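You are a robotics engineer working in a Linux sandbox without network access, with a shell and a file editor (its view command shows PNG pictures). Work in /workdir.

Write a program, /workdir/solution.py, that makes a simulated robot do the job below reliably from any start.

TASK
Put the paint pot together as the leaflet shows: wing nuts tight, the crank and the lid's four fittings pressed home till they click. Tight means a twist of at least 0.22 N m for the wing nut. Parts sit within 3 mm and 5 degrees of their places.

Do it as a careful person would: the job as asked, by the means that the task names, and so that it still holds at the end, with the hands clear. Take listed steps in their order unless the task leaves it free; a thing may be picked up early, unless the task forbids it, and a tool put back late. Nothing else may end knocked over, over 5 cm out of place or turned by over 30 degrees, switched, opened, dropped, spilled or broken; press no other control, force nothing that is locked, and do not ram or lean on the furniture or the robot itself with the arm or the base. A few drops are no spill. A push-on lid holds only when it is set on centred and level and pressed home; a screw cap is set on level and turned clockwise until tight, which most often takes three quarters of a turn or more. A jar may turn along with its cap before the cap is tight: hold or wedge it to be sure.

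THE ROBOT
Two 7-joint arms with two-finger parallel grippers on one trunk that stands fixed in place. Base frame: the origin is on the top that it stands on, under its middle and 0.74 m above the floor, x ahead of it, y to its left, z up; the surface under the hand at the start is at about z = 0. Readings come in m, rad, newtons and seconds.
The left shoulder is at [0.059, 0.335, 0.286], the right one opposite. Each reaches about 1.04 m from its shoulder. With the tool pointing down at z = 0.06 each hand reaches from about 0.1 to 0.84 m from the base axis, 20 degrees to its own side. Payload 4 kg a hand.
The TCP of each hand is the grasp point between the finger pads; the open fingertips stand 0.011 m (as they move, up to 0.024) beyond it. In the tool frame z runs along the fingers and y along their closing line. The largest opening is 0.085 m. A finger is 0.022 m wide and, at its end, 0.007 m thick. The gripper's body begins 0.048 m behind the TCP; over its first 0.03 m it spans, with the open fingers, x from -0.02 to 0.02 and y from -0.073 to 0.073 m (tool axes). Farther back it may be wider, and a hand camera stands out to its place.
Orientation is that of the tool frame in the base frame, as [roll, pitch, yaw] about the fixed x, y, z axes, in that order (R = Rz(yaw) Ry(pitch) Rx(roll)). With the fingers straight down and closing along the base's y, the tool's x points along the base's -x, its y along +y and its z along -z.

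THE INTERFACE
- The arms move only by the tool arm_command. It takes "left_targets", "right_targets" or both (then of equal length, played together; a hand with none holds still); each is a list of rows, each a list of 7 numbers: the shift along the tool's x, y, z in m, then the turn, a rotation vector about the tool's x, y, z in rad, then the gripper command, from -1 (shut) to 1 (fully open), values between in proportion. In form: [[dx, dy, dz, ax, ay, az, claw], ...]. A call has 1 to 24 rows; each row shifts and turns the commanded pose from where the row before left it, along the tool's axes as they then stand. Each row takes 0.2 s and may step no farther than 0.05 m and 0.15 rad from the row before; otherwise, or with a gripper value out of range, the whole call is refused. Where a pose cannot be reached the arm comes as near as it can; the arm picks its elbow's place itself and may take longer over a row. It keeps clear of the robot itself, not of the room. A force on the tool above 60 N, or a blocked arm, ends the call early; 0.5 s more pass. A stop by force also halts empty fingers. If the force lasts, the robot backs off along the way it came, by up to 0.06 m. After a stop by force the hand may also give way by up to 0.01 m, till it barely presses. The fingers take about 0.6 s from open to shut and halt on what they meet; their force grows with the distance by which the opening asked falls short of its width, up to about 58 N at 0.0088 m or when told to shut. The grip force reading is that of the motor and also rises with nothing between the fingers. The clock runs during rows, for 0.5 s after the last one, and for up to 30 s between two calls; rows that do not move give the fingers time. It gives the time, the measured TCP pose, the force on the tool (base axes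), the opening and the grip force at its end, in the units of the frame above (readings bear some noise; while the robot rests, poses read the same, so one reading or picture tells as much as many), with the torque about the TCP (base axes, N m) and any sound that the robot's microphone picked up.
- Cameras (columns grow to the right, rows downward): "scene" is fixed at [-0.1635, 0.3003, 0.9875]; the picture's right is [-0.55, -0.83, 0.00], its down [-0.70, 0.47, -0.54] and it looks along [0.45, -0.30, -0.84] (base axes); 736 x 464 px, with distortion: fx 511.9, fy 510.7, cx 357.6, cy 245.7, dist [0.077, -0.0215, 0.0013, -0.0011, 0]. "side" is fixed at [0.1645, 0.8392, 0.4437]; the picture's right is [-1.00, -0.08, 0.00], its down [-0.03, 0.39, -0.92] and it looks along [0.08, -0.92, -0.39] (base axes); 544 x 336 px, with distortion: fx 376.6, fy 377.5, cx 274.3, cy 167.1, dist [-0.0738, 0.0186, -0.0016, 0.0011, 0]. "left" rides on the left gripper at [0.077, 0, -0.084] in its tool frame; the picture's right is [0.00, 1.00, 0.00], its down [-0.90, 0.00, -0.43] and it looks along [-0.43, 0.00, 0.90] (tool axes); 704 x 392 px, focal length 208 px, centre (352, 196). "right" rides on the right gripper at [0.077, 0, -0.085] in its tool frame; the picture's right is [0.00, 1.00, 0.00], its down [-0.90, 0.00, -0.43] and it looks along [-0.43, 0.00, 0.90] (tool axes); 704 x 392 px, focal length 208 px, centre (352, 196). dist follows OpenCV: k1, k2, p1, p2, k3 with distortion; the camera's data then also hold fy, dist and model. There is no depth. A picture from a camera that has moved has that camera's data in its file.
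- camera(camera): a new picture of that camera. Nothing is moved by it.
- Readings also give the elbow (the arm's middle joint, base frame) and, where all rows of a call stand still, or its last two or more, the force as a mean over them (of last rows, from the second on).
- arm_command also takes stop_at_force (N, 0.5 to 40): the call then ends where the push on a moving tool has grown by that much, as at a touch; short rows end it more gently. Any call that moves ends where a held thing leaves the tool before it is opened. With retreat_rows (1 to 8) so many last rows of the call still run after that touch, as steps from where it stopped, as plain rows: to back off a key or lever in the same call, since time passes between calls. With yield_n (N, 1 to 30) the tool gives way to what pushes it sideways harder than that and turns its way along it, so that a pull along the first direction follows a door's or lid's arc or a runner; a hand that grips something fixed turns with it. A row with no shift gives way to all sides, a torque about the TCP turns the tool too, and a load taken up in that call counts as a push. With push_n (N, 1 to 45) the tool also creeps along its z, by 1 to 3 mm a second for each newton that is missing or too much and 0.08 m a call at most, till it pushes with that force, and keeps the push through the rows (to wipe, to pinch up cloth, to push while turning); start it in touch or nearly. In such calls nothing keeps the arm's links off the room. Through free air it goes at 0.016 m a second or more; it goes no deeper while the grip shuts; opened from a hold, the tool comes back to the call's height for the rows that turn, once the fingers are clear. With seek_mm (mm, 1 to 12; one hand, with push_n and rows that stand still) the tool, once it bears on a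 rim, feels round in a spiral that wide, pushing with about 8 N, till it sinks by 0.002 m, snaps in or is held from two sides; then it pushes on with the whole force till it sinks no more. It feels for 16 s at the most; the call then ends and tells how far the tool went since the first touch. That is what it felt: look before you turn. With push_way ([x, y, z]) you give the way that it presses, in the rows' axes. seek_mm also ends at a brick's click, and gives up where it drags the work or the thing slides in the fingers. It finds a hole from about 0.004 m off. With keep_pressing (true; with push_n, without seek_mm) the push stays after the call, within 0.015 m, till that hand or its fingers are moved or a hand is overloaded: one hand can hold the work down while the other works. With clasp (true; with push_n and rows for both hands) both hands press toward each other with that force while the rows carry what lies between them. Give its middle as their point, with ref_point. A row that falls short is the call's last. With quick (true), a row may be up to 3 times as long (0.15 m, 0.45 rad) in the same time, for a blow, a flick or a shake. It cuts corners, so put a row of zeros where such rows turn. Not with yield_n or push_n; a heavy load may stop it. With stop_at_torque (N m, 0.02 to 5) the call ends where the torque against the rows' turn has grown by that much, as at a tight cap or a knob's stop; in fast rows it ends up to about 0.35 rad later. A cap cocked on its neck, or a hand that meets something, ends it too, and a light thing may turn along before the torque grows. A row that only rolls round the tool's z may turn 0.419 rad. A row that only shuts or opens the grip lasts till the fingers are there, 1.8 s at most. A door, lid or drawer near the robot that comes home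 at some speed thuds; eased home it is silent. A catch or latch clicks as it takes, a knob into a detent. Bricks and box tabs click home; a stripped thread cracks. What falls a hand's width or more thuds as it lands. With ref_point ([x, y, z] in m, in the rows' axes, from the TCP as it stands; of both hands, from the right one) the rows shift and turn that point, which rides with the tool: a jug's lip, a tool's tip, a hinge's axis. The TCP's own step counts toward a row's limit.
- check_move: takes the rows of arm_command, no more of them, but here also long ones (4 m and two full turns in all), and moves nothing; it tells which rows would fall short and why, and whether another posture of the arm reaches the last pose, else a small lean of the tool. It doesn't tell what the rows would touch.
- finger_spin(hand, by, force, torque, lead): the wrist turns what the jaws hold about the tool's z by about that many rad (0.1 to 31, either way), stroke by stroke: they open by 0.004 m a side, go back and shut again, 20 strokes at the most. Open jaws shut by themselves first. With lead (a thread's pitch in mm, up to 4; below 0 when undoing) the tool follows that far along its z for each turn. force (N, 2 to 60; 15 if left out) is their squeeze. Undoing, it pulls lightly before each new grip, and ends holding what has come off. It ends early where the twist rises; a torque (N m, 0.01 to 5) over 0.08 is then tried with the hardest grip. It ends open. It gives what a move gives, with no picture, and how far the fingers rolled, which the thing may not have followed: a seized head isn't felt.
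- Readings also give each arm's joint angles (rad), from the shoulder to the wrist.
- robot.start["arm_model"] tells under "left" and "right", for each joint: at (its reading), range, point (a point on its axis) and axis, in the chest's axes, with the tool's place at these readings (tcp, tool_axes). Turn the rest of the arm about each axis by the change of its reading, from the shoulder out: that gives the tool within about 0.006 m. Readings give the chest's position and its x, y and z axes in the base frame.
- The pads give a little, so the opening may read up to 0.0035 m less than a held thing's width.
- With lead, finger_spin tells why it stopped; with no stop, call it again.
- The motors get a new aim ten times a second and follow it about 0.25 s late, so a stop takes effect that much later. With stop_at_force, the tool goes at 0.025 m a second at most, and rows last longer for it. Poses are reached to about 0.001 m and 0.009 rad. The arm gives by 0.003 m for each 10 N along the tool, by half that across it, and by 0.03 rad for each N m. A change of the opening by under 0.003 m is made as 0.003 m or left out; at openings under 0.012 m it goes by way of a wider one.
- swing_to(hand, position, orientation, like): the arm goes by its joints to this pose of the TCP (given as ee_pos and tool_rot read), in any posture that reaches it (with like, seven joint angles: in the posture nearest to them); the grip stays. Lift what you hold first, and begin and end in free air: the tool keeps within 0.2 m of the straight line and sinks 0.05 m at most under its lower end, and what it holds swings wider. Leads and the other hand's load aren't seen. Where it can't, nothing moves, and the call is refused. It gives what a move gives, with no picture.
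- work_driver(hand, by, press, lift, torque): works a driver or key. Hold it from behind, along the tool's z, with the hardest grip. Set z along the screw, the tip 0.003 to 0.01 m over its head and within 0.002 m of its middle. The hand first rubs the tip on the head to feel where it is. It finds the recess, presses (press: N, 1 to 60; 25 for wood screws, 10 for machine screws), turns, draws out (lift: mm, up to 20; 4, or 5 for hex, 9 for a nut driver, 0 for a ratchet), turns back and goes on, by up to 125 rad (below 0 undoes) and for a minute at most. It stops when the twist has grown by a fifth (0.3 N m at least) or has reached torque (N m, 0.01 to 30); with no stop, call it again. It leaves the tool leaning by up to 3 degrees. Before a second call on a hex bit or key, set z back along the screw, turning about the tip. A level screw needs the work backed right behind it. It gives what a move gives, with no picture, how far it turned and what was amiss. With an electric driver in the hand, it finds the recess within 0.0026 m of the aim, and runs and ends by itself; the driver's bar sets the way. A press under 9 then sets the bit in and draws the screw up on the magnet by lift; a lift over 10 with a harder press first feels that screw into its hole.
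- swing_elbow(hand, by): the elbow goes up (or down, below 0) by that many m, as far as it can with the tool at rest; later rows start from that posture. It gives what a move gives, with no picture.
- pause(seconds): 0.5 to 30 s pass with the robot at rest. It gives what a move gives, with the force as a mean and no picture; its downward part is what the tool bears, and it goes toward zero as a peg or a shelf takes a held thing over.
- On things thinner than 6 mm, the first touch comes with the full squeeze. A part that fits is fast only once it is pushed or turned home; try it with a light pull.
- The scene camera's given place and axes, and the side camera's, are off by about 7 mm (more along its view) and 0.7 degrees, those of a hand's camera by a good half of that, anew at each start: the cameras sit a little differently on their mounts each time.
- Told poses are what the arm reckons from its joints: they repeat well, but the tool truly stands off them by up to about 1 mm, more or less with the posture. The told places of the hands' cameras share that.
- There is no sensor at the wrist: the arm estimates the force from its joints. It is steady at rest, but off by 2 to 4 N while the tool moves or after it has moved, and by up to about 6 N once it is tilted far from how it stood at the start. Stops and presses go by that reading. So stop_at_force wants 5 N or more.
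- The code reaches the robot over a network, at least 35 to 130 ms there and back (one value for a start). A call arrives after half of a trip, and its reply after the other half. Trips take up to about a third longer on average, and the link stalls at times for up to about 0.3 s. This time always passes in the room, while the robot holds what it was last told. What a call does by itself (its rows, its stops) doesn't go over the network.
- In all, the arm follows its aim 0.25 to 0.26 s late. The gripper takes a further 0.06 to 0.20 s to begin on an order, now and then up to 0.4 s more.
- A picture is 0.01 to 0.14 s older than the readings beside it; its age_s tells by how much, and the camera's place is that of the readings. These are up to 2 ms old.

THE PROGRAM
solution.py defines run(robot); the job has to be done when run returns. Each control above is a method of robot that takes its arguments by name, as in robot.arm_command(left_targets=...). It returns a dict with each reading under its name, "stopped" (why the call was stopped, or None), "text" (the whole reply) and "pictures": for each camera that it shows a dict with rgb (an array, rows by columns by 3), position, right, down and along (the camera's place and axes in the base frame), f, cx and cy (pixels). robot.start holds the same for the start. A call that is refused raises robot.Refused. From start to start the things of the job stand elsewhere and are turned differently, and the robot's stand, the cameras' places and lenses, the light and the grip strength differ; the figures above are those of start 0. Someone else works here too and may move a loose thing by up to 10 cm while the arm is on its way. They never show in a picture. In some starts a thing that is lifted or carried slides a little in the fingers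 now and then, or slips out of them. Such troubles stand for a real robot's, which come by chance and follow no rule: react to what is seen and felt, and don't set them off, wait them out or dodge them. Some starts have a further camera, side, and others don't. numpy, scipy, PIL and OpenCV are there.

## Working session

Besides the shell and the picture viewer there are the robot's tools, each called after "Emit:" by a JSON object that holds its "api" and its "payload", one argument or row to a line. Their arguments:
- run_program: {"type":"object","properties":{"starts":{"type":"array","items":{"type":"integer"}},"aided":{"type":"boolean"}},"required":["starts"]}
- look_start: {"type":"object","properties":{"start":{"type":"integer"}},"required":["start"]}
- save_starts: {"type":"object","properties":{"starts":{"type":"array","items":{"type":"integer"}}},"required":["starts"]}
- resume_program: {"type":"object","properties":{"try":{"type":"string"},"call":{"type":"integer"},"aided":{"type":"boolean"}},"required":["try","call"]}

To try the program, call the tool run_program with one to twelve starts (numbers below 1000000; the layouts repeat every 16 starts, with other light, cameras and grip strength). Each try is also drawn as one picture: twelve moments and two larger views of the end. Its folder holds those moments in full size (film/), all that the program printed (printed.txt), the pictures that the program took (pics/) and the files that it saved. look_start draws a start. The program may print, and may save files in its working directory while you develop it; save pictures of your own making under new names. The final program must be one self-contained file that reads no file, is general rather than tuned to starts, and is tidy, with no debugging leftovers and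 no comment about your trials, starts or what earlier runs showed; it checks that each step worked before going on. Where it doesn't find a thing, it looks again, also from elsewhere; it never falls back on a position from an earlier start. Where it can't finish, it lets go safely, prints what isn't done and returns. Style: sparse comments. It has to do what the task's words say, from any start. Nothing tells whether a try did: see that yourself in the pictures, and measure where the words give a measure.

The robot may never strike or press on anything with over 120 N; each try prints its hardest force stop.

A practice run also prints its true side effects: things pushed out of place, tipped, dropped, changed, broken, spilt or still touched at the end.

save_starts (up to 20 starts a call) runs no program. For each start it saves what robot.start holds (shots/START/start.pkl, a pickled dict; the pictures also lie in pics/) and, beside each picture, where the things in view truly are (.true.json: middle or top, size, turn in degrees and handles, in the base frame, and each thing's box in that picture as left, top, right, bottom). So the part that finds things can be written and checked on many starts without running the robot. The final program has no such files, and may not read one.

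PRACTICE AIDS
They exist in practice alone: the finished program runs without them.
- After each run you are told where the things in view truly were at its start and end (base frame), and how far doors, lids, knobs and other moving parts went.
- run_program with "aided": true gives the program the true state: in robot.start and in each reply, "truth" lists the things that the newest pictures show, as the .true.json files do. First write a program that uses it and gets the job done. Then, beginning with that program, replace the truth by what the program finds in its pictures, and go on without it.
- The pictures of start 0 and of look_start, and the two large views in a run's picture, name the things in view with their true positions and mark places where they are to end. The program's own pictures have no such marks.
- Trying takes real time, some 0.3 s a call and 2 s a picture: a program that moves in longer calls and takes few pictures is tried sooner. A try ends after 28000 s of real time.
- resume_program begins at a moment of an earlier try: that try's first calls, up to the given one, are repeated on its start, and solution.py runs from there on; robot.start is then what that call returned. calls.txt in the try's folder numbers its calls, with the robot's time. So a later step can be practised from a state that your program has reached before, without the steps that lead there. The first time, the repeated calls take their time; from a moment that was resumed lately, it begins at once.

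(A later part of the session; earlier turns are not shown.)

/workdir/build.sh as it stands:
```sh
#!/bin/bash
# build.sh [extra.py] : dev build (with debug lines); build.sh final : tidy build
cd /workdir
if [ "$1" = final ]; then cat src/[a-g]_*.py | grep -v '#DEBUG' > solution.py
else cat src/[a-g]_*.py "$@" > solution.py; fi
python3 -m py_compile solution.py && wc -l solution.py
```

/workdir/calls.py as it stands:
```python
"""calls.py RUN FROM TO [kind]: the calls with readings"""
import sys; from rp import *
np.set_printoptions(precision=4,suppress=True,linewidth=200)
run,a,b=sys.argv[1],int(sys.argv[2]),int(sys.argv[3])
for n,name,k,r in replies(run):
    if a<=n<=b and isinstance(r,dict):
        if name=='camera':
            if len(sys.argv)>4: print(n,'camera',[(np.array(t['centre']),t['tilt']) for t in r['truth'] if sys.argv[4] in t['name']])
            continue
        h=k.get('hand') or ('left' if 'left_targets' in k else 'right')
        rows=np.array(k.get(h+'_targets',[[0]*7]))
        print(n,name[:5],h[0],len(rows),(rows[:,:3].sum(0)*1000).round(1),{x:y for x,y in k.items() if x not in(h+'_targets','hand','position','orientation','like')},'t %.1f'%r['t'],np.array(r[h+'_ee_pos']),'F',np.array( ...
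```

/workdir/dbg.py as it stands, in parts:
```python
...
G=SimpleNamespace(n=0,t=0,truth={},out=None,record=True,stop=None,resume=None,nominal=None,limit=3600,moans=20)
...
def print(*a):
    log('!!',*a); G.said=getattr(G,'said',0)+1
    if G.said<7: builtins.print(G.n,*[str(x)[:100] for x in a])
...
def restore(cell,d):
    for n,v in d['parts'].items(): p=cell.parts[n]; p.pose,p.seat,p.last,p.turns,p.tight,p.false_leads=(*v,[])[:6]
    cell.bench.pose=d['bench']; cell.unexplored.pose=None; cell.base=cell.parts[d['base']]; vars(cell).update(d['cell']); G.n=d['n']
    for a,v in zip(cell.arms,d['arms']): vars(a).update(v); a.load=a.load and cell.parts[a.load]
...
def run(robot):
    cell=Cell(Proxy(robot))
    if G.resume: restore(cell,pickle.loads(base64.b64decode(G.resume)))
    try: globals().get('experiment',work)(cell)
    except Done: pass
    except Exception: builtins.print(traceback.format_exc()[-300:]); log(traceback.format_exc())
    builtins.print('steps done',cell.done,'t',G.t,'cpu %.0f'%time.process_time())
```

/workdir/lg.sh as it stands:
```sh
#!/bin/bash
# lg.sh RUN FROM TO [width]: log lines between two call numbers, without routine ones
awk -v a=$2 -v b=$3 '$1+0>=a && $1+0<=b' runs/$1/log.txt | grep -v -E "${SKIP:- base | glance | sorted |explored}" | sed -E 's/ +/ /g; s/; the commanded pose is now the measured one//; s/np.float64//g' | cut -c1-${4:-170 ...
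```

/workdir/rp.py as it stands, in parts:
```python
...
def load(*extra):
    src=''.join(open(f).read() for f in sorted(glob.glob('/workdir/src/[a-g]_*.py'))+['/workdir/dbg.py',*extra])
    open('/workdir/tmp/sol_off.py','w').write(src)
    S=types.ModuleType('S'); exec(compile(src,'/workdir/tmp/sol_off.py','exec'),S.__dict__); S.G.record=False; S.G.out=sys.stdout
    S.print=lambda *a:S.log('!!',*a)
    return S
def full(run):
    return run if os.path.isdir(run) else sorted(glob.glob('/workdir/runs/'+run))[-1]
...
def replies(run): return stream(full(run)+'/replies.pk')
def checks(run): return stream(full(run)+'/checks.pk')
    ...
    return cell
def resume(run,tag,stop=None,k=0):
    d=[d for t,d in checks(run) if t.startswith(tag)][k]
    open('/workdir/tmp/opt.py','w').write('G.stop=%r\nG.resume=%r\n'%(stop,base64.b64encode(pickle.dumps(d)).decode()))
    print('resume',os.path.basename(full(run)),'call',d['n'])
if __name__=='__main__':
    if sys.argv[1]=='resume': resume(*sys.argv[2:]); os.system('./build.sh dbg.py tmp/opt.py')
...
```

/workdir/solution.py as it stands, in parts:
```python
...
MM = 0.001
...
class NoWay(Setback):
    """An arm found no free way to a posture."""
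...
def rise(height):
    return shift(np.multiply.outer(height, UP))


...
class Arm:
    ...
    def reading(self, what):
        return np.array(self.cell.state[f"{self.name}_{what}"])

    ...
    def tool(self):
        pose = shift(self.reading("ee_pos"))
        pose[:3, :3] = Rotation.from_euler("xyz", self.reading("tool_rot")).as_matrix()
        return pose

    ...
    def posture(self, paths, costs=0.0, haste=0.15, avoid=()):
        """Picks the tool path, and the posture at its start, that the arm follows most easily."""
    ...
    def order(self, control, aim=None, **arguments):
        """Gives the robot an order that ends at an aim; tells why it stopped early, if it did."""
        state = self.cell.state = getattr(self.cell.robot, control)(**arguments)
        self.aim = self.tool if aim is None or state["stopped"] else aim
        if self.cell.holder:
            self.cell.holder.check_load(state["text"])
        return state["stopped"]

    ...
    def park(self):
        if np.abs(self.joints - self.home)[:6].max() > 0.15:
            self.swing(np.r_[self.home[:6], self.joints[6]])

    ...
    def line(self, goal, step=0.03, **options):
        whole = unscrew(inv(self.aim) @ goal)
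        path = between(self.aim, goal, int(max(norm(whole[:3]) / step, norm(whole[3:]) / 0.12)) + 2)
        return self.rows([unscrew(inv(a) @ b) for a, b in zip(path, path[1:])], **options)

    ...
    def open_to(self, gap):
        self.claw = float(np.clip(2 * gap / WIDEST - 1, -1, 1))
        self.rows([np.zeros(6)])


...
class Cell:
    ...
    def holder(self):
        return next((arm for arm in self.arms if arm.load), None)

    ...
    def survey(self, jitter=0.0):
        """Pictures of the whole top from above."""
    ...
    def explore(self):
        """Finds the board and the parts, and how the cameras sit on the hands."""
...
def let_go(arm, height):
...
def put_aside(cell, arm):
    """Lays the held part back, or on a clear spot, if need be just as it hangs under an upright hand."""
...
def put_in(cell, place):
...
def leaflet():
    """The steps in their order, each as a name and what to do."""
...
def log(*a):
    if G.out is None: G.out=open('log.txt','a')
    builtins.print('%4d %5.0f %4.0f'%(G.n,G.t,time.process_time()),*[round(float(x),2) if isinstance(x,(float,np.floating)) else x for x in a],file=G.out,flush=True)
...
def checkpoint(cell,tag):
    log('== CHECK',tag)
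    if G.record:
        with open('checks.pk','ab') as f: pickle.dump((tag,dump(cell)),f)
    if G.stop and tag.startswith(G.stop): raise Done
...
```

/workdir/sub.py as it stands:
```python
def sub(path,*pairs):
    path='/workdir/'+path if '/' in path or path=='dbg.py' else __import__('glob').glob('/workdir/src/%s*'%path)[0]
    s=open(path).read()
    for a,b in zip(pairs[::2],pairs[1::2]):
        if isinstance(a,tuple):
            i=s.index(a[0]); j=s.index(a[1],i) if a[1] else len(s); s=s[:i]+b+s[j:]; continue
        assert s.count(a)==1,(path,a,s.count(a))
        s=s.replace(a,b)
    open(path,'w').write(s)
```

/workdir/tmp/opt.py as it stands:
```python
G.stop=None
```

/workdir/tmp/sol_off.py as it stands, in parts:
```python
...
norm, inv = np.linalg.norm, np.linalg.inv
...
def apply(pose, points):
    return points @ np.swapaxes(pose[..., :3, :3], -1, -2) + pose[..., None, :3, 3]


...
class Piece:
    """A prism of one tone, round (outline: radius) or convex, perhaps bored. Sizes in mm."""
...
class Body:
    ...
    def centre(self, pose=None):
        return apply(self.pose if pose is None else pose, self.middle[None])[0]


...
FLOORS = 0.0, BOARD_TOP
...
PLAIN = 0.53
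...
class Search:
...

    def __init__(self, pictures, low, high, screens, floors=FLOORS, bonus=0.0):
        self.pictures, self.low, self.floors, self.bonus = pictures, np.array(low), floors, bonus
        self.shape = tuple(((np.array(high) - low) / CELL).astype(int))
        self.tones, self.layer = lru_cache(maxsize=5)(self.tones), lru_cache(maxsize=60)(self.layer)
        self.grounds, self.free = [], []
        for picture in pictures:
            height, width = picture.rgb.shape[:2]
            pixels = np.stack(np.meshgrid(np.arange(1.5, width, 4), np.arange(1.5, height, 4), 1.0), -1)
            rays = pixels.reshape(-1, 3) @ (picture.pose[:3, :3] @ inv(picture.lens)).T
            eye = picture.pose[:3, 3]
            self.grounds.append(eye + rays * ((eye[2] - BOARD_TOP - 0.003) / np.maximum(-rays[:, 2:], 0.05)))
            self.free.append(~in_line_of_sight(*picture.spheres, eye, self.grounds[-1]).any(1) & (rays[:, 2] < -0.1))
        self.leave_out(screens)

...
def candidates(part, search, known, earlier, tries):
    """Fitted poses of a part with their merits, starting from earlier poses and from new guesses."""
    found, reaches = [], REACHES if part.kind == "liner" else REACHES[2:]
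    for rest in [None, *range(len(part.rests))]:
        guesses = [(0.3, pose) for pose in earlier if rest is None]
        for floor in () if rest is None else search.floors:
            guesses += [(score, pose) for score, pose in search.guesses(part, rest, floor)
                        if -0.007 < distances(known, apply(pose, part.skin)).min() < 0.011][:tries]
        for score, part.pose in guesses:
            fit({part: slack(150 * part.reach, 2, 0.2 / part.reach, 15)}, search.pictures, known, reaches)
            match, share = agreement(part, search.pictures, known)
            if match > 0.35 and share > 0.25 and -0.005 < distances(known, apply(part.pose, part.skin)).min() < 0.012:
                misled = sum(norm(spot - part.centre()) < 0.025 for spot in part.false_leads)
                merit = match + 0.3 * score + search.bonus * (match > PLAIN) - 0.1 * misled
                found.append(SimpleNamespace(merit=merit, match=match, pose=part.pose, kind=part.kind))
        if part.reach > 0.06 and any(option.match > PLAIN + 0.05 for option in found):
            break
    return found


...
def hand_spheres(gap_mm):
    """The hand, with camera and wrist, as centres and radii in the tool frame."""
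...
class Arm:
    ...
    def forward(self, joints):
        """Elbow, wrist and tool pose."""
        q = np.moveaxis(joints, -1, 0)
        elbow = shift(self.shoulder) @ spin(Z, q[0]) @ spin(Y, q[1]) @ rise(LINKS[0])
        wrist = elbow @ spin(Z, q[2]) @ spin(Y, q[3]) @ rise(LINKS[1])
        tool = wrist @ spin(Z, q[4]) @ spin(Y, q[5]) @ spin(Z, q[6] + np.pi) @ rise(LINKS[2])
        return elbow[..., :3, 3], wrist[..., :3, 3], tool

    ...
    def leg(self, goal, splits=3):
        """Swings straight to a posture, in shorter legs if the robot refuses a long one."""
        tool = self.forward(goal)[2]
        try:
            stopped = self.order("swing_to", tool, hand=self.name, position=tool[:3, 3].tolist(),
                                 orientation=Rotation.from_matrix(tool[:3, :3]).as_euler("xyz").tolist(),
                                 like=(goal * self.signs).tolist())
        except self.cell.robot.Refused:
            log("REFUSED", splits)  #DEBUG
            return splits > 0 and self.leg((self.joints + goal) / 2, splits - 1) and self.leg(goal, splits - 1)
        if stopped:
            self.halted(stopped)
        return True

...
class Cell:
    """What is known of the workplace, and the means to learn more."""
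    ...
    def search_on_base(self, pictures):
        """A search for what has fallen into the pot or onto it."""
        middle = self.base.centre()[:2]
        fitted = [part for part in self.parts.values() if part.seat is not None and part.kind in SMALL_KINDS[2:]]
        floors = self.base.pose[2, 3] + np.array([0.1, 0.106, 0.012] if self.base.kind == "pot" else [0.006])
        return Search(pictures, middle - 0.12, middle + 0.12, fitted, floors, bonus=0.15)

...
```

View /workdir/tmp/v.png

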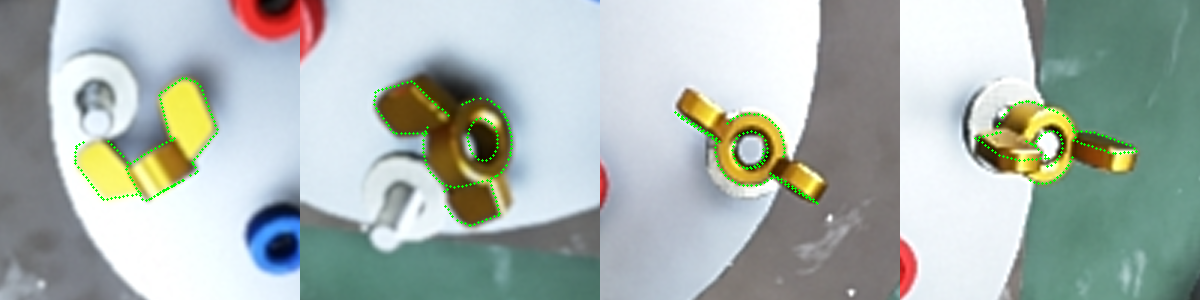

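```bash
cd /workdir; python3 - <<'E'
from sub import sub
sub('c_vis','floors=FLOORS, bonus=0.0):','floors=FLOORS):',
'self.pictures, self.low, self.floors, self.bonus = pictures, np.array(low), floors, bonus','self.pictures, self.low, self.floors = pictures, np.array(low), floors',
'''                merit = match + 0.3 * score + search.bonus * (match > PLAIN) - 0.1 * misled
''','''                on_pot = match > PLAIN and part.centre()[2] > 0.1
                merit = match + 0.3 * score + 0.15 * on_pot - 0.1 * misled
''')
sub('e_cell','fitted, floors, bonus=0.15)','fitted, floors)')
sub('dbg.py','''    if G.resume: restore(cell,pickle.loads(base64.b64decode(G.resume)))''','''    if G.resume:
        t,G.stop,d=min(G.resume,key=lambda r:abs(r[0]-robot.start['t'])); restore(cell,pickle.loads(base64.b64decode(d)))''')
s=open('rp.py').read()
i=s.index('def resume('); j=s.index("if __name__")
s=s[:i]+'''def resume(*specs):
    """specs: RUN:TAG[:STOP]"""
    L=[]
    for spec in specs:
        run,tag,*stop=spec.split(':'); d=[d for t,d in checks(run) if t.startswith(tag)][0]
        t=[r['t'] for n,_,_,r in replies(run) if n<=d['n'] and isinstance(r,dict) and 't' in r][-1]
        L.append((t,stop[0] if stop else None,base64.b64encode(pickle.dumps(d)).decode())); print('resume',os.path.basename(full(run)),'call',d['n'],t)
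    open('/workdir/tmp/opt.py','w').write('G.resume=%r\\n'%L)
'''+s[j:]
open('rp.py','w').write(s)
E
python3 rp.py resume '029_start46:nut 1 1:nut 2 0' '029_start32:nut 1 1:nut 2 0' '029_start39:valve 1:gauge 0' '029_start33:press_home coupler 0:valve 0'
```

```text
2198 solution.py
resume 029_start46 call 405 699.0
resume 029_start32 call 481 887.2
resume 029_start39 call 746 1806.5
resume 029_start33 call 782 1906.4
```

Emit:
{"api": "resume_program", "payload": {
  "try": "029_start46",
  "call": 405,
  "aided": true
}}

```text
start 46: the program ran to its end; ended at 990 s after 91 calls; force stops 0; side effects: none; picture: runs/030_start46/film.png
truly, at the start (base frame, m): pot liner middle [0.415, -0.315, 0.061], turned 109.0 degrees; paint stirrer middle [0.287, -0.277, 0.089], turned -172.0 degrees; lid gasket middle [0.25, -0.425, 0.025], turned -90.0 degrees; pot lid middle [0.38, 0.135, 0.04], turned -90.0 degrees; nylon washer middle [0.195, 0.055, 0.023], turned -90.0 degrees; nylon washer middle [0.195, 0.11, 0.023], turned -90.0 degrees; nylon washer middle [0.195, 0.165, 0.023], turned -90.0 degrees; wing nut middle [0.101, -0.051, 0.008], turned 104.0 degrees; wing nut middle [0.166, 0.345, 0.02], turned -56.0 degrees; wing nut middle [0.198, -0.077, 0.02], turned -79.0 degrees; pressure gauge middle [0.425, 0.404, 0.014], turned 9.0 degrees; relief valve middle [0.184, 0.289, 0.02], turned -107.0 degrees; air coupler middle [0.413, 0.325, 0.021], turned -114.0 degrees; pickup tube middle [0.405, -0.435, 0.072], turned -90.0 degrees; stirrer crank middle [0.358, 0.334, 0.021], turned -152.0 degrees; paint pot middle [0.32, -0.095, 0.078], turned -90.0 degrees
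truly, at the end (base frame, m): pot liner middle [0.321, -0.095, 0.069], turned 164.0 degrees; paint stirrer middle [0.321, -0.095, 0.101], turned -167.0 degrees; lid gasket middle [0.322, -0.095, 0.115], turned -75.0 degrees; pot lid middle [0.32, -0.095, 0.136], turned -91.0 degrees; nylon washer middle [0.363, -0.158, 0.126], turned -114.0 degrees; nylon washer middle [0.364, -0.034, 0.126], turned -81.0 degrees; nylon washer middle [0.244, -0.095, 0.126], turned -139.0 degrees; wing nut middle [0.244, -0.095, 0.14], turned -28.0 degrees; wing nut middle [0.166, 0.345, 0.02], turned -56.0 degrees; wing nut middle [0.198, -0.077, 0.02], turned -79.0 degrees; pressure gauge middle [0.425, 0.404, 0.014], turned 9.0 degrees; relief valve middle [0.184, 0.289, 0.02], turned -106.0 degrees; air coupler middle [0.413, 0.325, 0.021], turned -114.0 degrees; pickup tube middle [0.405, -0.435, 0.072], turned -90.0 degrees; stirrer crank middle [0.358, 0.334, 0.021], turned -152.0 degrees; paint pot middle [0.32, -0.095, 0.078], turned -90.0 degrees
steps done 8 t 989.8 cpu 22
```

Emit:
{"api": "resume_program", "payload": {
  "try": "029_start39",
  "call": 746,
  "aided": true
}}

```text
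start 39: the program ran to its end; ended at 2161 s after 187 calls; force stops 0; side effects: none; picture: runs/031_start39/film.png
truly, at the start (base frame, m): pot liner middle [0.209, -0.2, 0.061], turned 2.0 degrees; paint stirrer middle [0.221, -0.075, 0.089], turned -134.0 degrees; lid gasket middle [0.3, -0.375, 0.025], turned -90.0 degrees; pot lid middle [0.43, 0.185, 0.04], turned -90.0 degrees; nylon washer middle [0.245, 0.105, 0.023], turned -90.0 degrees; nylon washer middle [0.245, 0.16, 0.023], turned -90.0 degrees; nylon washer middle [0.245, 0.215, 0.023], turned -90.0 degrees; wing nut middle [0.236, 0.369, 0.02], turned 88.0 degrees; wing nut middle [0.151, 0.036, 0.008], turned 50.0 degrees; wing nut middle [0.298, 0.145, 0.02], turned -77.0 degrees; pressure gauge middle [0.431, 0.432, 0.032], turned 5.0 degrees; relief valve middle [0.158, 0.292, 0.008], turned 78.0 degrees; air coupler middle [0.302, 0.238, 0.021], turned -162.0 degrees; pickup tube middle [0.455, -0.385, 0.072], turned -90.0 degrees; stirrer crank middle [0.155, 0.227, 0.009], turned 142.0 degrees; paint pot middle [0.37, -0.045, 0.078], turned -90.0 degrees
truly, at the end (base frame, m): pot liner middle [0.37, -0.044, 0.069], turned 20.0 degrees; paint stirrer middle [0.37, -0.044, 0.101], turned -164.0 degrees; lid gasket middle [0.37, -0.044, 0.115], turned 33.0 degrees; pot lid middle [0.37, -0.044, 0.136], turned -89.0 degrees; nylon washer middle [0.414, 0.018, 0.126], turned -113.0 degrees; nylon washer middle [0.295, -0.045, 0.126], turned -117.0 degrees; nylon washer middle [0.415, -0.107, 0.126], turned -97.0 degrees; wing nut middle [0.414, 0.017, 0.138], turned -58.0 degrees; wing nut middle [0.294, -0.045, 0.138], turned -58.0 degrees; wing nut middle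 [0.414, -0.107, 0.138], turned -173.0 degrees; pressure gauge middle [0.431, 0.432, 0.032], turned 5.0 degrees; relief valve middle [0.334, -0.02, 0.141], turned -71.0 degrees; air coupler middle [0.348, -0.084, 0.143], turned -17.0 degrees; pickup tube middle [0.368, 0.0, 0.104], turned -31.0 degrees; stirrer crank middle [0.155, 0.227, 0.009], turned 142.0 degrees; paint pot middle [0.37, -0.045, 0.078], turned -90.0 degrees
760 valve: the fingers met something on their way to the valve
788 valve: no free way for the left arm
815 valve: no free way for the left arm
831 valve: no free way for the left arm
845 valve: no free way for the left arm
steps done 14 t 2160.6 cpu 84
```

```bash
cd /workdir; ./lg.sh 030_start46 405 450 150 | head -14; ./lg.sh 031_start39 746 935 210; python3 calls.py 031_start39 754 762 | cut -c1-330
```

```text
 405 699 1 == CHECK nut 1 0
 411 707 2 turn nut 1 300 max 0.18 median 0.12
 411 707 5 confirm nut 1 [ 0.259 -0.107 0.129] 0.78 [[0.86, 0.78], [0.71, 0.77]] err [ 1.1 0.1 -1.7] tilt 117/116
 411 707 5 holds nut 1 aside 18.3 high -0.4 lean 117.4
 411 707 8 detour [7.1 6.2 6.2 6.9 7.2 7.5 8. 7.4 6.4 6.6 6.8 7.7]
 411 707 10 detour [50. 6.6 5.7 6.2 50. 6.4 5.9 6.6 50. 6.6 7. 50. ]
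 411 707 13 detour [ 6.3 6.1 6.1 6.6 7.1 7.1 50. 50. 50. 50. 7.1 6.8]
 411 707 14 pick nut 1 left cost 9.3 tilts [4. 4.] open 45 touch True
 415 727 15 hover nut 1 [ 0.258 -0.107 0.129] 0.69 0.76 err [-0.1 -0.5 -1.7] tilt 117/116
 418 731 15 touch dz 0.2
 420 734 15 gripped nut 1 gap 36.9 of 37.2
 426 750 15 lowered nut 1 above 5.3 [-1.2 -0.4 3.1] True
 430 754 15 == CHECK nut 1 1
 439 766 18 confirm nut 1 [0.421 0.124 0.019] 0.77 [[0.8, 0.77], [0.79, 0.76]] err [ 0.5 -0.3 -0.2] tilt 116/116
 746 1819 4 == CHECK valve 0
 753 1830 6 confirm valve [0.108 0.37 0.008] 0.72 [[0.67, 0.86], [0.73, 0.79]] err [ 0. 0.6 -0.1] tilt 86/86
 753 1830 6 holds valve aside 450.6 high -115.2 lean 86.0
 753 1830 9 detour [4.2 3.6 3.5 3.5 3.8 4.7 4.5 4.1 3. 2.9 3.4 3.9]
 753 1830 13 detour [4.1 3.4 3.1 2.9 3.2 4.7 4.6 4.6 4.3 3.9 2.6 2.8]
 753 1830 15 pick valve left cost 10.0 tilts [58. 60.] open 54 touch True
 757 1846 15 hover valve [0.108 0.37 0.008] 0.71 0.87 err [-0.2 0.6 -0.1] tilt 86/86
 760 1850 15 !! valve: the fingers met something on their way to the valve
 760 1850 15 == CHECK valve 1
 766 1859 18 confirm valve [0.108 0.369 0.008] 0.73 [[0.67, 0.86], [0.75, 0.86]] err [ 0.1 0.1 -0.1] tilt 86/86
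 766 1859 18 holds valve aside 450.2 high -115.2 lean 86.0
 766 1859 27 pick valve left cost 4.0 tilts [45. 45.] open 55 touch True
 768 1872 27 REFUSED 3
 770 1876 27 REFUSED 2
 771 1876 27 REFUSED 1
 773 1878 27 REFUSED 0
 775 1880 27 REFUSED 3
 777 1882 27 REFUSED 2
 779 1884 27 REFUSED 1
 780 1884 27 REFUSED 0
 782 1886 27 REFUSED 3
 784 1888 27 REFUSED 2
 786 1889 27 REFUSED 1
 788 1890 27 REFUSED 0
 788 1890 27 no way left [ 0.794 0.574 -0.01 2.354 -0.002 0.998 -0.031] [ 0.7597 0.5834 0. 2.3743 -0.022 0.9692 -0.0057]
 788 1890 27 !! valve: no free way for the left arm
 788 1890 27 == CHECK valve 2
 794 1904 30 confirm valve [0.108 0.369 0.008] 0.75 [[0.69, 0.87], [0.79, 0.77]] err [-0. 0.1 -0.1] tilt 86/86
 794 1904 30 holds valve aside 450.2 high -115.2 lean 86.0
 794 1904 41 pick valve left cost 4.5 tilts [45. 45.] open 55 touch True
 795 1904 41 REFUSED 3
 797 1920 41 REFUSED 2
 798 1920 41 REFUSED 1
 800 1922 41 REFUSED 0
 802 1924 41 REFUSED 3
 804 1926 41 REFUSED 2
 806 1928 41 REFUSED 1
 808 1929 41 REFUSED 0
 810 1932 41 REFUSED 3
 812 1933 41 REFUSED 2
 814 1934 41 REFUSED 1
 815 1934 41 REFUSED 0
 815 1934 41 no way left [ 0.4 0.585 0.483 2.367 -0.182 1.047 0.335] [ 0.4249 0.6276 0.4513 2.3745 -0.2059 0.999 0.3069]
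 815 1934 41 !! valve: no free way for the left arm
 815 1934 41 == CHECK valve 3
 822 1951 44 confirm valve [0.107 0.369 0.008] 0.77 [[0.83, 0.77], [0.73, 0.88]] err [-0.6 0. -0.1] tilt 86/86
 822 1951 44 holds valve aside 450.5 high -115.1 lean 86.0
 822 1951 53 pick valve left cost 4.8 tilts [45. 45.] open 55 touch True
 823 1951 53 REFUSED 3
 825 1967 53 REFUSED 2
 827 1970 53 REFUSED 1
 829 1972 53 REFUSED 0
 831 1977 53 no way left [ 1.004 0.609 -0.41 2.115 -0.017 1.234 0.016] [ 1.0967 0.6272 -0.4516 2.376 0.1663 0.9872 -0.3204]
 831 1977 53 !! valve: no free way for the left arm
 831 1977 53 == CHECK valve 4
 837 1991 57 confirm valve [0.108 0.369 0.008] 0.75 [[0.75, 0.86], [0.75, 0.86]] err [-0.4 0.4 -0.1] tilt 86/86
 837 1991 57 holds valve aside 450.7 high -115.1 lean 86.0
 837 1991 62 pick valve left cost 4.9 tilts [45. 45.] open 56 touch True
 839 2001 63 REFUSED 3
 841 2003 63 REFUSED 2
 843 2005 63 REFUSED 1
 844 2005 63 REFUSED 0
 845 2007 63 no way left [ 1.34 0.838 -0.923 2.136 0.234 1.22 -1.052] [ 1.5323 0.9632 -1.1764 2.3747 0.5011 1.1967 -0.971 ]
 845 2007 63 !! valve: no free way for the left arm
 845 2007 63 == CHECK valve 5
 852 2020 66 confirm valve [0.108 0.369 0.008] 0.73 [[0.75, 0.86], [0.74, 0.86]] err [-0.1 0.2 -0.1] tilt 86/86
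 852 2020 66 holds valve aside 450.3 high -115.2 lean 86.0
 852 2020 69 detour [4.1 3.6 2.8 3.6 4.1 5.1 4.6 4.1 3.2 3.2 3.4 4.1]
 852 2020 73 detour [4.1 3.1 3. 2.9 3.3 4.4 5.2 4.5 4.3 3.9 2.6 3.8]
 852 2020 75 pick valve left cost 10.6 tilts [59. 60.] open 54 touch True
 856 2038 76 hover valve [0.108 0.369 0.008] 0.71 0.86 err [-0.2 -0. -0.1] tilt 86/86
 861 2045 76 gripped valve gap 37.9 of 38.0
 864 2051 76 REFUSED 3
 867 2057 76 REFUSED 3
 869 2060 76 REFUSED 2
 874 2071 76 lowered valve above 4.7 [-0.6 1.3 1.1] True
 878 2075 76 == CHECK valve 6
 886 2088 79 confirm valve [ 0.449 -0.265 0.02 ] 0.65 [[0.57, 0.86], [0.67, 0.88]] err [ 0.5 -0.3 -0.1] tilt 86/86
 886 2088 79 holds valve aside 270.8 high -103.4 lean 86.2
 886 2088 80 pick valve left cost 2.9 tilts [41. 45.] open 33 touch False
 890 2099 80 hover valve [ 0.449 -0.265 0.02 ] 0.56 0.84 err [ 0.4 -0. -0.1] tilt 86/86
 894 2104 80 gripped valve gap 16.8 of 17.0
 905 2127 83 held valve [ 0.333 -0.019 0.182] 0.74 [[0.74, 0.54], [0.74, 0.66]] slid [ 0.9 0.6 -0.8 0.1 -0.1 0. ] err [-0.7 0.5 -1. ] tilt 0/1
 909 2131 83 held valve [ 0.333 -0.02 0.157] 0.74 [[0.81, 0.39], [0.71, 0.68]] slid [-0.2 0.3 0.1 0. -0.1 0. ] err [-0.7 0.3 -0.9] tilt 0/0
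 911 2134 83 lowered valve above 0.9 [-3.1 1.3 2.8] True
 917 2139 84 sits valve [ 0.334 -0.02 0.141] 0.83 err [ 0.4 -0.2 -1.4] tilt 2/0
 917 2139 84 holds valve aside 0.3 high 0.2 lean 1.3
 917 2139 84 == CHECK press_home valve 0
 925 2154 84 press touch valve above 1.1 [-1.4 -2.3 2.5]
 931 2159 84 >> arm_command ['heard: snap'] 
 931 2159 84 pressed valve True 0.01 above -0.2 [-4.6 2.4 23. ]
 933 2161 84 == CHECK gauge 0
754 swing l 1 [0 0 0] {} t 1841.6 [0.151  0.2847 0.0947] F [ 0.4 -2.2  3.3] gap 0.0 
755 swing l 1 [0 0 0] {} t 1844.4 [0.189  0.3984 0.0697] F [ 2.7 -3.1  5.2] gap 0.0 
756 arm_c l 1 [0. 0. 0.] {} t 1845.6 [0.1892 0.3984 0.0696] F [ 2.7 -3.2  5.2] gap 0.0545 
758 arm_c l 2 [ 0.2  0.3 45.2] {} t 1846.8 [0.1519 0.3862 0.046 ] F [ 2.5 -2.7  5.5] gap 0.0545 
759 arm_c l 2 [-0.  0. 36.] {'stop_at_force': 8} t 1848.5 [0.1301 0.3786 0.0314] F [ 1.3 -2.3  3.5] gap 0.0545 
760 arm_c l 2 [  0.  -0. -36.] {} t 1849.6 [0.1593 0.3893 0.0505] F [ 1.2 -2.4  5.6] gap 0.0545 
761 swing l 1 [0 0 0] {} t 1852.0 [0.1907 0.3828 0.0704] F [ 1.2 -1.1  5.3] gap 0.0545 
762 pause r 1 [0 0 0] {'seconds': 0.5} t 1853.1 [ 0.3799 -0.4     0.4597] F [-1.1  0.  -1.3] gap 0.0252 
```

```bash
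cd /workdir; cat > tmp/t.py <<'E'
import sys,re; sys.path.insert(0,'/workdir')
from rp import *
import collections
R=replies('031_start39'); C=collections.Counter()
for n,nm,k,r in R:
    if isinstance(r,str): C[re.sub(r'[\d.]+','#',r)[:330]]+=1
    if n in(759,760): print(r['text'][:420].replace('\n',' | '))
for t,c in C.items(): print(c,t)
S=load(); cell=S.Cell(types.SimpleNamespace(start=R[0][3])); arm=cell.arms[0]
for n,nm,k,r in R:
    if nm=='swing_to' and k['hand']=='left' and 745<n<870:
        q=np.array(k['like'])*arm.signs
        if q[3]<2.1: continue
        e,w,t=arm.forward(q); c,rad=S.hand_spheres(0); P=S.apply(t,c)
        up=np.linspace(arm.shoulder,e,20); col=np.linspace([.06,.33,0],arm.shoulder,20)
        f=lambda L:(np.linalg.norm(P[:,None]-L,axis=2).min(1)-rad).min()
        print(n,'REF' if isinstance(r,str) else 'ok ',q.round(2),'up %.3f col %.3f'%(f(up),f(col)))
E
python3 tmp/t.py | cut -c1-440 | awk 'NR<8 || NR%2'
```

```text
t: 1848.5 | left_ee_pos: [0.1301, 0.3786, 0.0314] | left_tool_rot: [-3.012, -1.014, -2.953] | left_force: [1.3, -2.3, 3.5] | left_torque: [0.32, -0.59, 0.2] | left_finger_gap: 0.0545 | left_grasp_force: 0.2 | left_joint angles: [-0.154, 1.042, 0.34, 2.169, -0.19, 1.005, -2.712] | left_elbow: [0.419, 0.3912, 0.4961] | left hand out of reach, approached as far as the arm can: row 2 (row 2: the arm would meet the robot's body; short by 0
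t: 1849.6 | left_ee_pos: [0.1593, 0.3893, 0.0505] | left_tool_rot: [-3.012, -1.012, -2.953] | left_force: [1.2, -2.4, 5.6] | left_torque: [0.38, -1.04, -0.05] | left_finger_gap: 0.0545 | left_grasp_force: 0.1 | left_joint angles: [-0.138, 0.993, 0.367, 2.087, -0.171, 1.136, -2.726] | left_elbow: [0.4101, 0.3841, 0.5142] | right_ee_pos: [0.3799, -0.4, 0.4596] | right_tool_rot: [-3.142, 0.0, -1.834] | right_force: [-1.2, -0.1, -1.4] | rig
35 it found no way there; nothing moved
747 ok  [ 1.02  0.74  0.    2.3  -0.24  0.82 -1.82] up 0.165 col 0.109
750 ok  [-0.66  0.66 -0.    2.28  0.07  1.   -2.24] up 0.139 col 0.078
751 ok  [-0.66  0.79  0.    2.28  0.08  0.87 -2.25] up 0.155 col 0.078
754 ok  [-0.66  0.66  0.    2.28  0.08  1.   -2.24] up 0.139 col 0.078
764 ok  [ 1.5   0.67  0.    2.3  -0.27  0.89 -1.86] up 0.152 col 0.116
768 REF [ 0.76  0.58  0.    2.37 -0.02  0.97 -0.01] up 0.112 col 0.046
770 REF [ 0.76  0.58  0.    2.37 -0.02  0.97 -0.01] up 0.112 col 0.046
772 ok  [ 1.02  0.44  0.03  2.27 -0.09  1.18 -0.75] up 0.111 col 0.078
775 REF [ 0.76  0.58  0.    2.37 -0.02  0.97 -0.01] up 0.112 col 0.046
777 REF [ 0.76  0.58  0.    2.37 -0.02  0.97 -0.01] up 0.112 col 0.046
779 REF [ 0.76  0.58  0.    2.37 -0.02  0.97 -0.01] up 0.112 col 0.046
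782 REF [ 0.76  0.58  0.    2.37 -0.02  0.97 -0.01] up 0.112 col 0.046
784 REF [ 0.76  0.58  0.    2.37 -0.02  0.97 -0.01] up 0.112 col 0.046
786 REF [ 0.76  0.58  0.    2.37 -0.02  0.97 -0.01] up 0.112 col 0.046
788 REF [ 0.76  0.58  0.    2.37 -0.02  0.97 -0.01] up 0.112 col 0.046
795 REF [ 0.42  0.63  0.45  2.37 -0.21  1.    0.31] up 0.112 col 0.046
797 REF [ 0.42  0.63  0.45  2.37 -0.21  1.    0.31] up 0.112 col 0.046
799 ok  [ 0.24  0.66  0.28  2.28 -0.06  1.04  1.06] up 0.140 col 0.074
802 REF [ 0.42  0.63  0.45  2.37 -0.21  1.    0.31] up 0.112 col 0.046
804 REF [ 0.42  0.63  0.45  2.37 -0.21  1.    0.31] up 0.112 col 0.046
806 REF [ 0.42  0.63  0.45  2.37 -0.21  1.    0.31] up 0.112 col 0.046
808 REF [ 0.42  0.63  0.45  2.37 -0.21  1.    0.31] up 0.112 col 0.046
811 ok  [ 0.4   0.59  0.46  2.32 -0.17  1.09  0.34] up 0.116 col 0.061
813 ok  [ 0.41  0.6   0.46  2.35 -0.19  1.05  0.33] up 0.111 col 0.051
815 REF [ 0.41  0.61  0.47  2.37 -0.19  1.02  0.32] up 0.108 col 0.046
823 REF [ 1.1   0.63 -0.45  2.38  0.17  0.99 -0.32] up 0.111 col 0.045
825 REF [ 1.1   0.63 -0.45  2.38  0.17  0.99 -0.32] up 0.111 col 0.045
827 REF [ 1.1   0.63 -0.45  2.38  0.17  0.99 -0.32] up 0.111 col 0.045
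829 REF [ 1.1   0.63 -0.45  2.38  0.17  0.99 -0.32] up 0.111 col 0.045
835 ok  [ 1.5   0.67 -0.    2.3  -0.27  0.89 -1.85] up 0.152 col 0.115
840 ok  [ 1.43  0.8  -0.85  2.17  0.19  1.13 -1.29] up 0.169 col 0.134
842 ok  [ 1.46  0.88 -0.97  2.26  0.34  1.16 -1.1 ] up 0.146 col 0.080
844 REF [ 1.47  0.91 -1.04  2.31  0.41  1.17 -1.  ] up 0.130 col 0.061
```

```bash
cd /workdir; python3 - <<'E'
from sub import sub
sub('b_mod','[Piece(None, 46.5, 0, 200, (60, y)), Piece(None, 55, 200, 345, (60, y))]','[Piece(None, 46.5, 0, 60, (60, y)), Piece(None, 60, 60, 345, (60, y))]')
E
./build.sh dbg.py tmp/opt.py
```

```text
2198 solution.py
```

Emit:
{"api": "resume_program", "payload": {
  "try": "029_start32",
  "call": 481,
  "aided": true
}}

```text
start 32: the program ran to its end; ended at 1045 s after 98 calls; force stops 0; side effects: none; picture: runs/032_start32/film.png
truly, at the start (base frame, m): pot liner middle [0.455, -0.345, 0.061], turned -90.0 degrees; paint stirrer middle [0.161, -0.068, 0.077], turned -130.0 degrees; lid gasket middle [0.3, -0.475, 0.025], turned -90.0 degrees; pot lid middle [0.43, 0.085, 0.04], turned -90.0 degrees; nylon washer middle [0.245, 0.005, 0.023], turned -90.0 degrees; nylon washer middle [0.245, 0.06, 0.023], turned -90.0 degrees; nylon washer middle [0.245, 0.115, 0.023], turned -90.0 degrees; wing nut middle [0.292, -0.316, 0.02], turned -177.0 degrees; wing nut middle [0.161, -0.249, 0.008], turned -161.0 degrees; wing nut middle [0.168, 0.13, 0.008], turned -146.0 degrees; pressure gauge middle [0.183, 0.186, 0.02], turned -109.0 degrees; relief valve middle [0.227, 0.278, 0.02], turned 128.0 degrees; air coupler middle [0.365, 0.355, 0.009], turned 57.0 degrees; pickup tube middle [0.455, -0.485, 0.072],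 turned -90.0 degrees; stirrer crank middle [0.485, 0.308, 0.021], turned 110.0 degrees; paint pot middle [0.37, -0.145, 0.078], turned -90.0 degrees
truly, at the end (base frame, m): pot liner middle [0.369, -0.145, 0.069], turned -92.0 degrees; paint stirrer middle [0.38, -0.122, 0.097], turned -133.0 degrees; lid gasket middle [0.37, -0.144, 0.115], turned -91.0 degrees; pot lid middle [0.366, -0.163, 0.162], turned -92.0 degrees; nylon washer middle [0.431, -0.039, 0.014], turned -67.0 degrees; nylon washer middle [0.414, -0.206, 0.152], turned -47.0 degrees; nylon washer middle [0.294, -0.143, 0.152], turned -171.0 degrees; wing nut middle [0.29, -0.316, 0.02], turned -177.0 degrees; wing nut middle [0.161, -0.249, 0.008], turned -161.0 degrees; wing nut middle [0.208, -0.139, 0.019], turned 164.0 degrees; pressure gauge middle [0.183, 0.186, 0.02], turned -109.0 degrees; relief valve middle [0.225, 0.276, 0.02], turned -156.0 degrees; air coupler middle [0.365, 0.355, 0.009], turned 57.0 degrees; pickup tube middle [0.455, -0.485, 0.072], turned -90.0 degrees; stirrer crank middle [0.485, 0.308, 0.021], turned 110.0 degrees
487 nut 1: the pot wasn't found
494 nut 1: the pot wasn't found
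500 nut 1: the pot wasn't found
506 nut 1: the pot wasn't found
512 nut 1: the pot wasn't found
518 nut 1: the pot wasn't found
steps done 7 t 1044.6 cpu 36
```

Emit:
{"api": "resume_program", "payload": {
  "try": "029_start33",
  "call": 782,
  "aided": true
}}

```text
start 33: the program ran to its end; ended at 2364 s after 267 calls; force stops 0; side effects: none; picture: runs/033_start33/film.png
truly, at the start (base frame, m): pot liner middle [0.472, -0.363, 0.061], turned 71.0 degrees; paint stirrer middle [0.495, -0.576, 0.089], turned 143.0 degrees; lid gasket middle [0.3, -0.475, 0.025], turned -90.0 degrees; pot lid middle [0.43, 0.085, 0.04], turned -90.0 degrees; nylon washer middle [0.245, 0.005, 0.023], turned -90.0 degrees; nylon washer middle [0.245, 0.06, 0.023], turned -90.0 degrees; nylon washer middle [0.245, 0.115, 0.023], turned -90.0 degrees; wing nut middle [0.232, -0.181, 0.02], turned -147.0 degrees; wing nut middle [0.231, 0.299, 0.02], turned -67.0 degrees; wing nut middle [0.183, 0.187, 0.008], turned -56.0 degrees; pressure gauge middle [0.423, 0.301, 0.032], turned -148.0 degrees; relief valve middle [0.425, 0.202, 0.02], turned -45.0 degrees; air coupler middle [0.327, 0.29, 0.021], turned 150.0 degrees; pickup tube middle [0.455, -0.485, 0.072], turned -90.0 degrees; stirrer crank middle [0.294, 0.24, 0.021], turned 103.0 degrees; paint pot middle [0.37, -0.145, 0.078], turned -90.0 degrees
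truly, at the end (base frame, m): pot liner middle [0.371, -0.145, 0.069], turned 74.0 degrees; paint stirrer middle [0.37, -0.144, 0.101], turned -111.0 degrees; lid gasket middle [0.37, -0.145, 0.115], turned -82.0 degrees; pot lid middle [0.37, -0.144, 0.136], turned -90.0 degrees; nylon washer middle [0.294, -0.144, 0.126], turned -85.0 degrees; nylon washer middle [0.413, -0.207, 0.126], turned -45.0 degrees; nylon washer middle [0.414, -0.083, 0.126], turned -153.0 degrees; wing nut middle [0.413, -0.207, 0.138], turned -59.0 degrees; wing nut middle [0.393, 0.011, 0.019], turned 79.0 degrees; wing nut middle [0.294, -0.144, 0.138], turned -48.0 degrees; pressure gauge middle [0.423, 0.301, 0.032], turned -148.0 degrees; relief valve middle [0.333, -0.119, 0.141], turned -173.0 degrees; air coupler middle [0.489, 0.098, 0.021], turned 93.0 degrees; pickup tube middle [0.368, -0.1, 0.104], turned -86.0 degrees; stirrer crank middle [0.294, 0.24, 0.021], turned 103.0 degrees; paint pot middle [0.37, -0.145, 0.078], turned -90.0 degrees
810 valve: the fingers met something on their way to the valve
828 valve: the fingers missed the valve
839 valve: the valve isn't where it was
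848 valve: the valve isn't where it was
873 valve: the pot isn't where it was
883 valve: the pot isn't where it was
steps done 14 t 2364.2 cpu 104
```

```bash
cd /workdir; grep -h -E "spin nut" runs/029_start{33,34,35,37,38,39,41,43,44,47}/log.txt | sed -E 's/ +/ /g' | grep -v None | cut -c1-200 | head -5; python3 - <<'E'
import glob,re
for f in sorted(glob.glob('/workdir/runs/029*/log.txt')):
    T={}; out={}
    for l in open(f):
        m=re.search(r'spin (nut \d) ([\d.]+) (\w+)',l)
        if m:
            T[m[1]]=T.get(m[1],0)+float(m[2])/6.283
            if m[3]!='None': out.setdefault(m[1],[]).append(round(T[m[1]],2))
    print(f.split('/')[-2],list(out.values()))
E
grep -h " pressed " runs/029*/log.txt | awk '{print $5,$6,$7,$NF}' | sort | tr '\n' ';'; ./build.sh final; awk 'length>120' solution.py | wc -l; python3 -m pyflakes solution.py 2>&1 | head
```

```text
 630 1602 143 spin nut 1 0.04 the twist at the wrist rose to the torque asked for dz 0.3 [0.2 1.5 1.1]
 640 1634 144 spin nut 2 0.19 the twist at the wrist rose to the torque asked for dz 0.6 [-0.1 -0.4 -1.4]
 650 1660 144 spin nut 3 0.19 the twist at the wrist rose to the torque asked for dz 0.5 [ 0.7 -0.7 1.2]
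 660 1683 144 spin nut 1 0.0 the twist at the wrist rose to the torque asked for dz 1.0 [0.2 1.4 1.3]
 674 1711 145 spin nut 2 0.02 the twist at the wrist rose to the torque asked for dz 0.2 [ 0.4 0.9 -0.2]
029_start32 []
029_start33 [[6.0, 6.0], [6.03, 6.03], [6.03]]
029_start34 [[6.0, 6.01], [6.0, 6.0], [6.03]]
029_start35 [[6.04, 6.05], [6.06, 6.06], [6.03]]
029_start37 [[6.0], [6.02], [6.0]]
029_start38 [[6.03], [6.0], [6.0]]
029_start39 [[6.03, 6.03], [6.03, 6.03], [6.03]]
029_start41 [[6.06, 6.06], [6.02], [6.0]]
029_start43 [[6.02, 6.02], [6.0, 6.01], [6.03]]
029_start44 [[6.0], [6.0], [6.0]]
029_start46 []
029_start47 [[6.02, 6.02], [6.02], [6.0]]
coupler False 0.02 28.7];coupler False 0.02 29.3];coupler False 0.02 29.4];coupler False 0.02 29.5];coupler False 0.02 29.6];coupler False 0.02 29.6];coupler False 0.02 29.8];coupler False 0.02 29.9];coupler False 0.02 29.9];coupler False 0.02 30.2];coupler False 0.02 30.3];coupler False 0.02 30.4];coupler False 0.02 30.6];coupler False 0.02 30.7];coupler False 0.02 30.7];coupler False 0.02 30.8];coupler False 0.02 30.9];coupler False 0.02 31.2];coupler False 0.02 31.6];coupler False 0.02 31.6];coupler False 0.02 32.5];coupler True 0.01 24.6];coupler True 0.01 28.3];coupler True 0.02 27.7];coupler True 0.02 29.2];coupler True 0.02 29.4];coupler True 0.02 30.2];coupler True 0.02 36.1];coupler True 0.02 ];crank True 0.01 20.8];crank True 0.01 25.3];crank True 0.02 24.6];crank True 0.02 28.3];crank True 0.02 30.7];gauge True 0.01 14.8];gauge True 0.01 14.9];gauge True 0.01 21.6];gauge True 0.01 27.2];gauge True 0.01 29.6];gauge True 0.01 ];gauge True 0.02 ];tube True 0.01 11.9];tube True 0.01 12.7];tube True 0.01 16.1];tube True 0.01 16.2];tube True 0.01 17.4];tube True 0.01 18.9];tube True 0.01 19.6];tube True 0.01 19.7];tube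 True 0.01 20.7];tube True 0.01 25.3];valve True 0.01 10.9];valve True 0.01 14.6];valve True 0.01 15.2];valve True 0.01 15.3];valve True 0.01 15.9];valve True 0.01 24.8];valve True 0.01 25.1];2095 solution.py
7
python3.13: No module named pyflakes
```

```bash
cd /workdir; cat > tmp/e1.py <<'E'
import sys; sys.path.insert(0,'/workdir')
from sub import sub
sub('a_geo','''class NoWay(Setback):
    """An arm found no free way to a posture."""
''','''class NoWay(Setback):
    """An arm found no free way to a posture."""


class Refusal(Setback):
    """The robot refused an order."""
''')
sub('d_arm','''        state = self.cell.state = getattr(self.cell.robot, control)(**arguments)
''','''        try:
            state = self.cell.state = getattr(self.cell.robot, control)(**arguments)
        except self.cell.robot.Refused as reason:
            raise Refusal(f"{control} was refused: {reason}") from reason
''',
'''        except self.cell.robot.Refused:
            log("REF''','''        except Refusal:
            log("REF''')
sub('g_job',
'''        nut.tight = "torque asked for" in (stopped or "")
''','''        nut.tight = "torque asked for" in (stopped or "") and nut.turns > FREE_TURNS - 1
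''',
'''put_in(cell, place), 5)''','''put_in(cell, place), FREE_TURNS)''',
'''NUT_DOWN = 9.5 * MM
''','''NUT_DOWN = 9.5 * MM
FREE_TURNS = 5
''',
'''    for _ in range(3):
        if part.tight:
            return
''','''    for most in (48, 51, 54):
        if part.tight:
            return
''',
'''arm.reading("force")[2] < 49''','''arm.reading("force")[2] < most''',
('''def work(cell):''',None),
'''def withdraw(cell):
    """Lays down what is still held and takes the hands out of the way."""
    for arm in cell.arms * 2:
        try:
            if arm.load:
                put_aside(cell, arm)
            arm.park()
        except Setback as setback:
            print(setback)
    if cell.holder:
        with suppress(Setback):
            cell.holder.line(rise(-cell.holder.tool[2, 3]) @ cell.holder.tool, stop_at_force=7)
            let_go(cell.holder, 0.1)


def work(cell):
    steps = leaflet()
    try:
        if cell.bench.pose is not None: cell.explore = lambda: None  #DEBUG
        for arm in cell.arms:
            arm.open_to(0.085)
        cell.explore()
        while cell.done < len(steps):
            steps[cell.done][1](cell)
            cell.done += 1
    except Setback as setback:
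        print(f"Gave up: {setback}. Not done: {', '.join(name for name, _ in steps[cell.done:])}.")
    checkpoint(cell, "end")  #DEBUG
    withdraw(cell)


def run(robot):
    work(Cell(robot))
''')
sub('g_job','''        if cell.bench.pose is not None: cell.explore = lambda: None  #DEBUG
        for arm in cell.arms:
            arm.open_to(0.085)
        cell.explore()
''','''        if cell.bench.pose is None:
            cell.explore()
''')
sub('e_cell','''        pictures = self.survey()
        for jitter''','''        for arm in self.arms:
            arm.open_to(0.085)
        pictures = self.survey()
        for jitter''')
E
python3 tmp/e1.py; ./build.sh final; awk 'length>120{print FNR": "$0}' solution.py; cat > tmp/unused.py <<'E'
import ast,collections
t=ast.parse(open('/workdir/solution.py').read())
loads=collections.Counter(n.id for n in ast.walk(t) if isinstance(n,ast.Name) and isinstance(n.ctx,ast.Load))+collections.Counter(n.attr for n in ast.walk(t) if isinstance(n,ast.Attribute) and isinstance(n.ctx,ast.Load))
for n in ast.walk(t):
    if isinstance(n,(ast.FunctionDef,ast.ClassDef)) and not loads[n.name] and n.name not in('run','__init__'): print('unused def',n.name)
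    if isinstance(n,ast.Attribute) and isinstance(n.ctx,ast.Store) and not loads[n.attr]: print('attr',n.attr,n.lineno)
    if isinstance(n,ast.alias) and not loads[n.asname or n.name]: print('import',n.name)
    if isinstance(n,ast.FunctionDef):
        L={m.id for m in ast.walk(n) if isinstance(m,ast.Name) and isinstance(m.ctx,ast.Load)}
        for v in {m.id for m in ast.walk(n) if isinstance(m,ast.Name) and isinstance(m.ctx,ast.Store)}|{a.arg for a in n.args.args}:
            if v not in L and v not in('_','self'): print('var',n.name,v)
for n in t.body:
    if isinstance(n,ast.Assign):
        for m in ast.walk(n.targets[0]):
            if isinstance(m,ast.Name) and not loads[m.id]: print('global',m.id)
import builtins
defined={n.name for n in ast.walk(t) if isinstance(n,(ast.FunctionDef,ast.ClassDef))}|{n.id for n in ast.walk(t) if isinstance(n,ast.Name) and isinstance(n.ctx,ast.Store)}|{a.arg for a in ast.walk(t) if isinstance(a,ast.arg)}|{n.asname or n.name for n in ast.walk(t) if isinstance(n,(ast.alias))}|{n.name for n in ast.walk(t) if isinstance(n,ast.ExceptHandler)}|set(dir(builtins))
print('undefined',{n.id for n in ast.walk(t) if isinstance(n,ast.Name)}-defined)
E
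python3 tmp/unused.py
```

```text
2112 solution.py
447:             rim = apply(piece.frame, np.c_[piece.bore * np.cos(angles), piece.bore * np.sin(angles), 0 * angles + height])
643:             total[max(-i, 0):max(self.shape[0] - i, 0), max(-j, 0):max(self.shape[1] - j, 0)] += self.layer(tone, level)[
928:             ((-13, 13), (-55, 55), (-40, 25)), ((-65, 45), (-75, 75), (-135, -35)), ((40, 105), (-55, 55), (-190, -70)))]
1239: SURVEY = [(0.36, 0.26), (0.2, 0.38), (0.2, 0.12), (0.36, -0.01), (0.2, -0.14), (0.38, -0.26), (0.2, -0.39), (0.38, -0.48)]
1756:         points = np.vstack([cell.random.choice(part.skin[part.skin[:, 2] < 0.045], 12), np.outer([0, -0.005, -0.01] * 2, UP)])
1757:         cell.glance(apply(arm.tool @ arm.grip, points), 0.13 + part.reach, [arm.picture()], [arm.other], 60, avoid=sweep)
1838:                 if part.pose is None and part.last is not None and norm(part.last[:2] - seat[:2, 3]) < 0.04 + part.reach:
var lower stopped
var install attempt
var measure_base share
undefined set()
```

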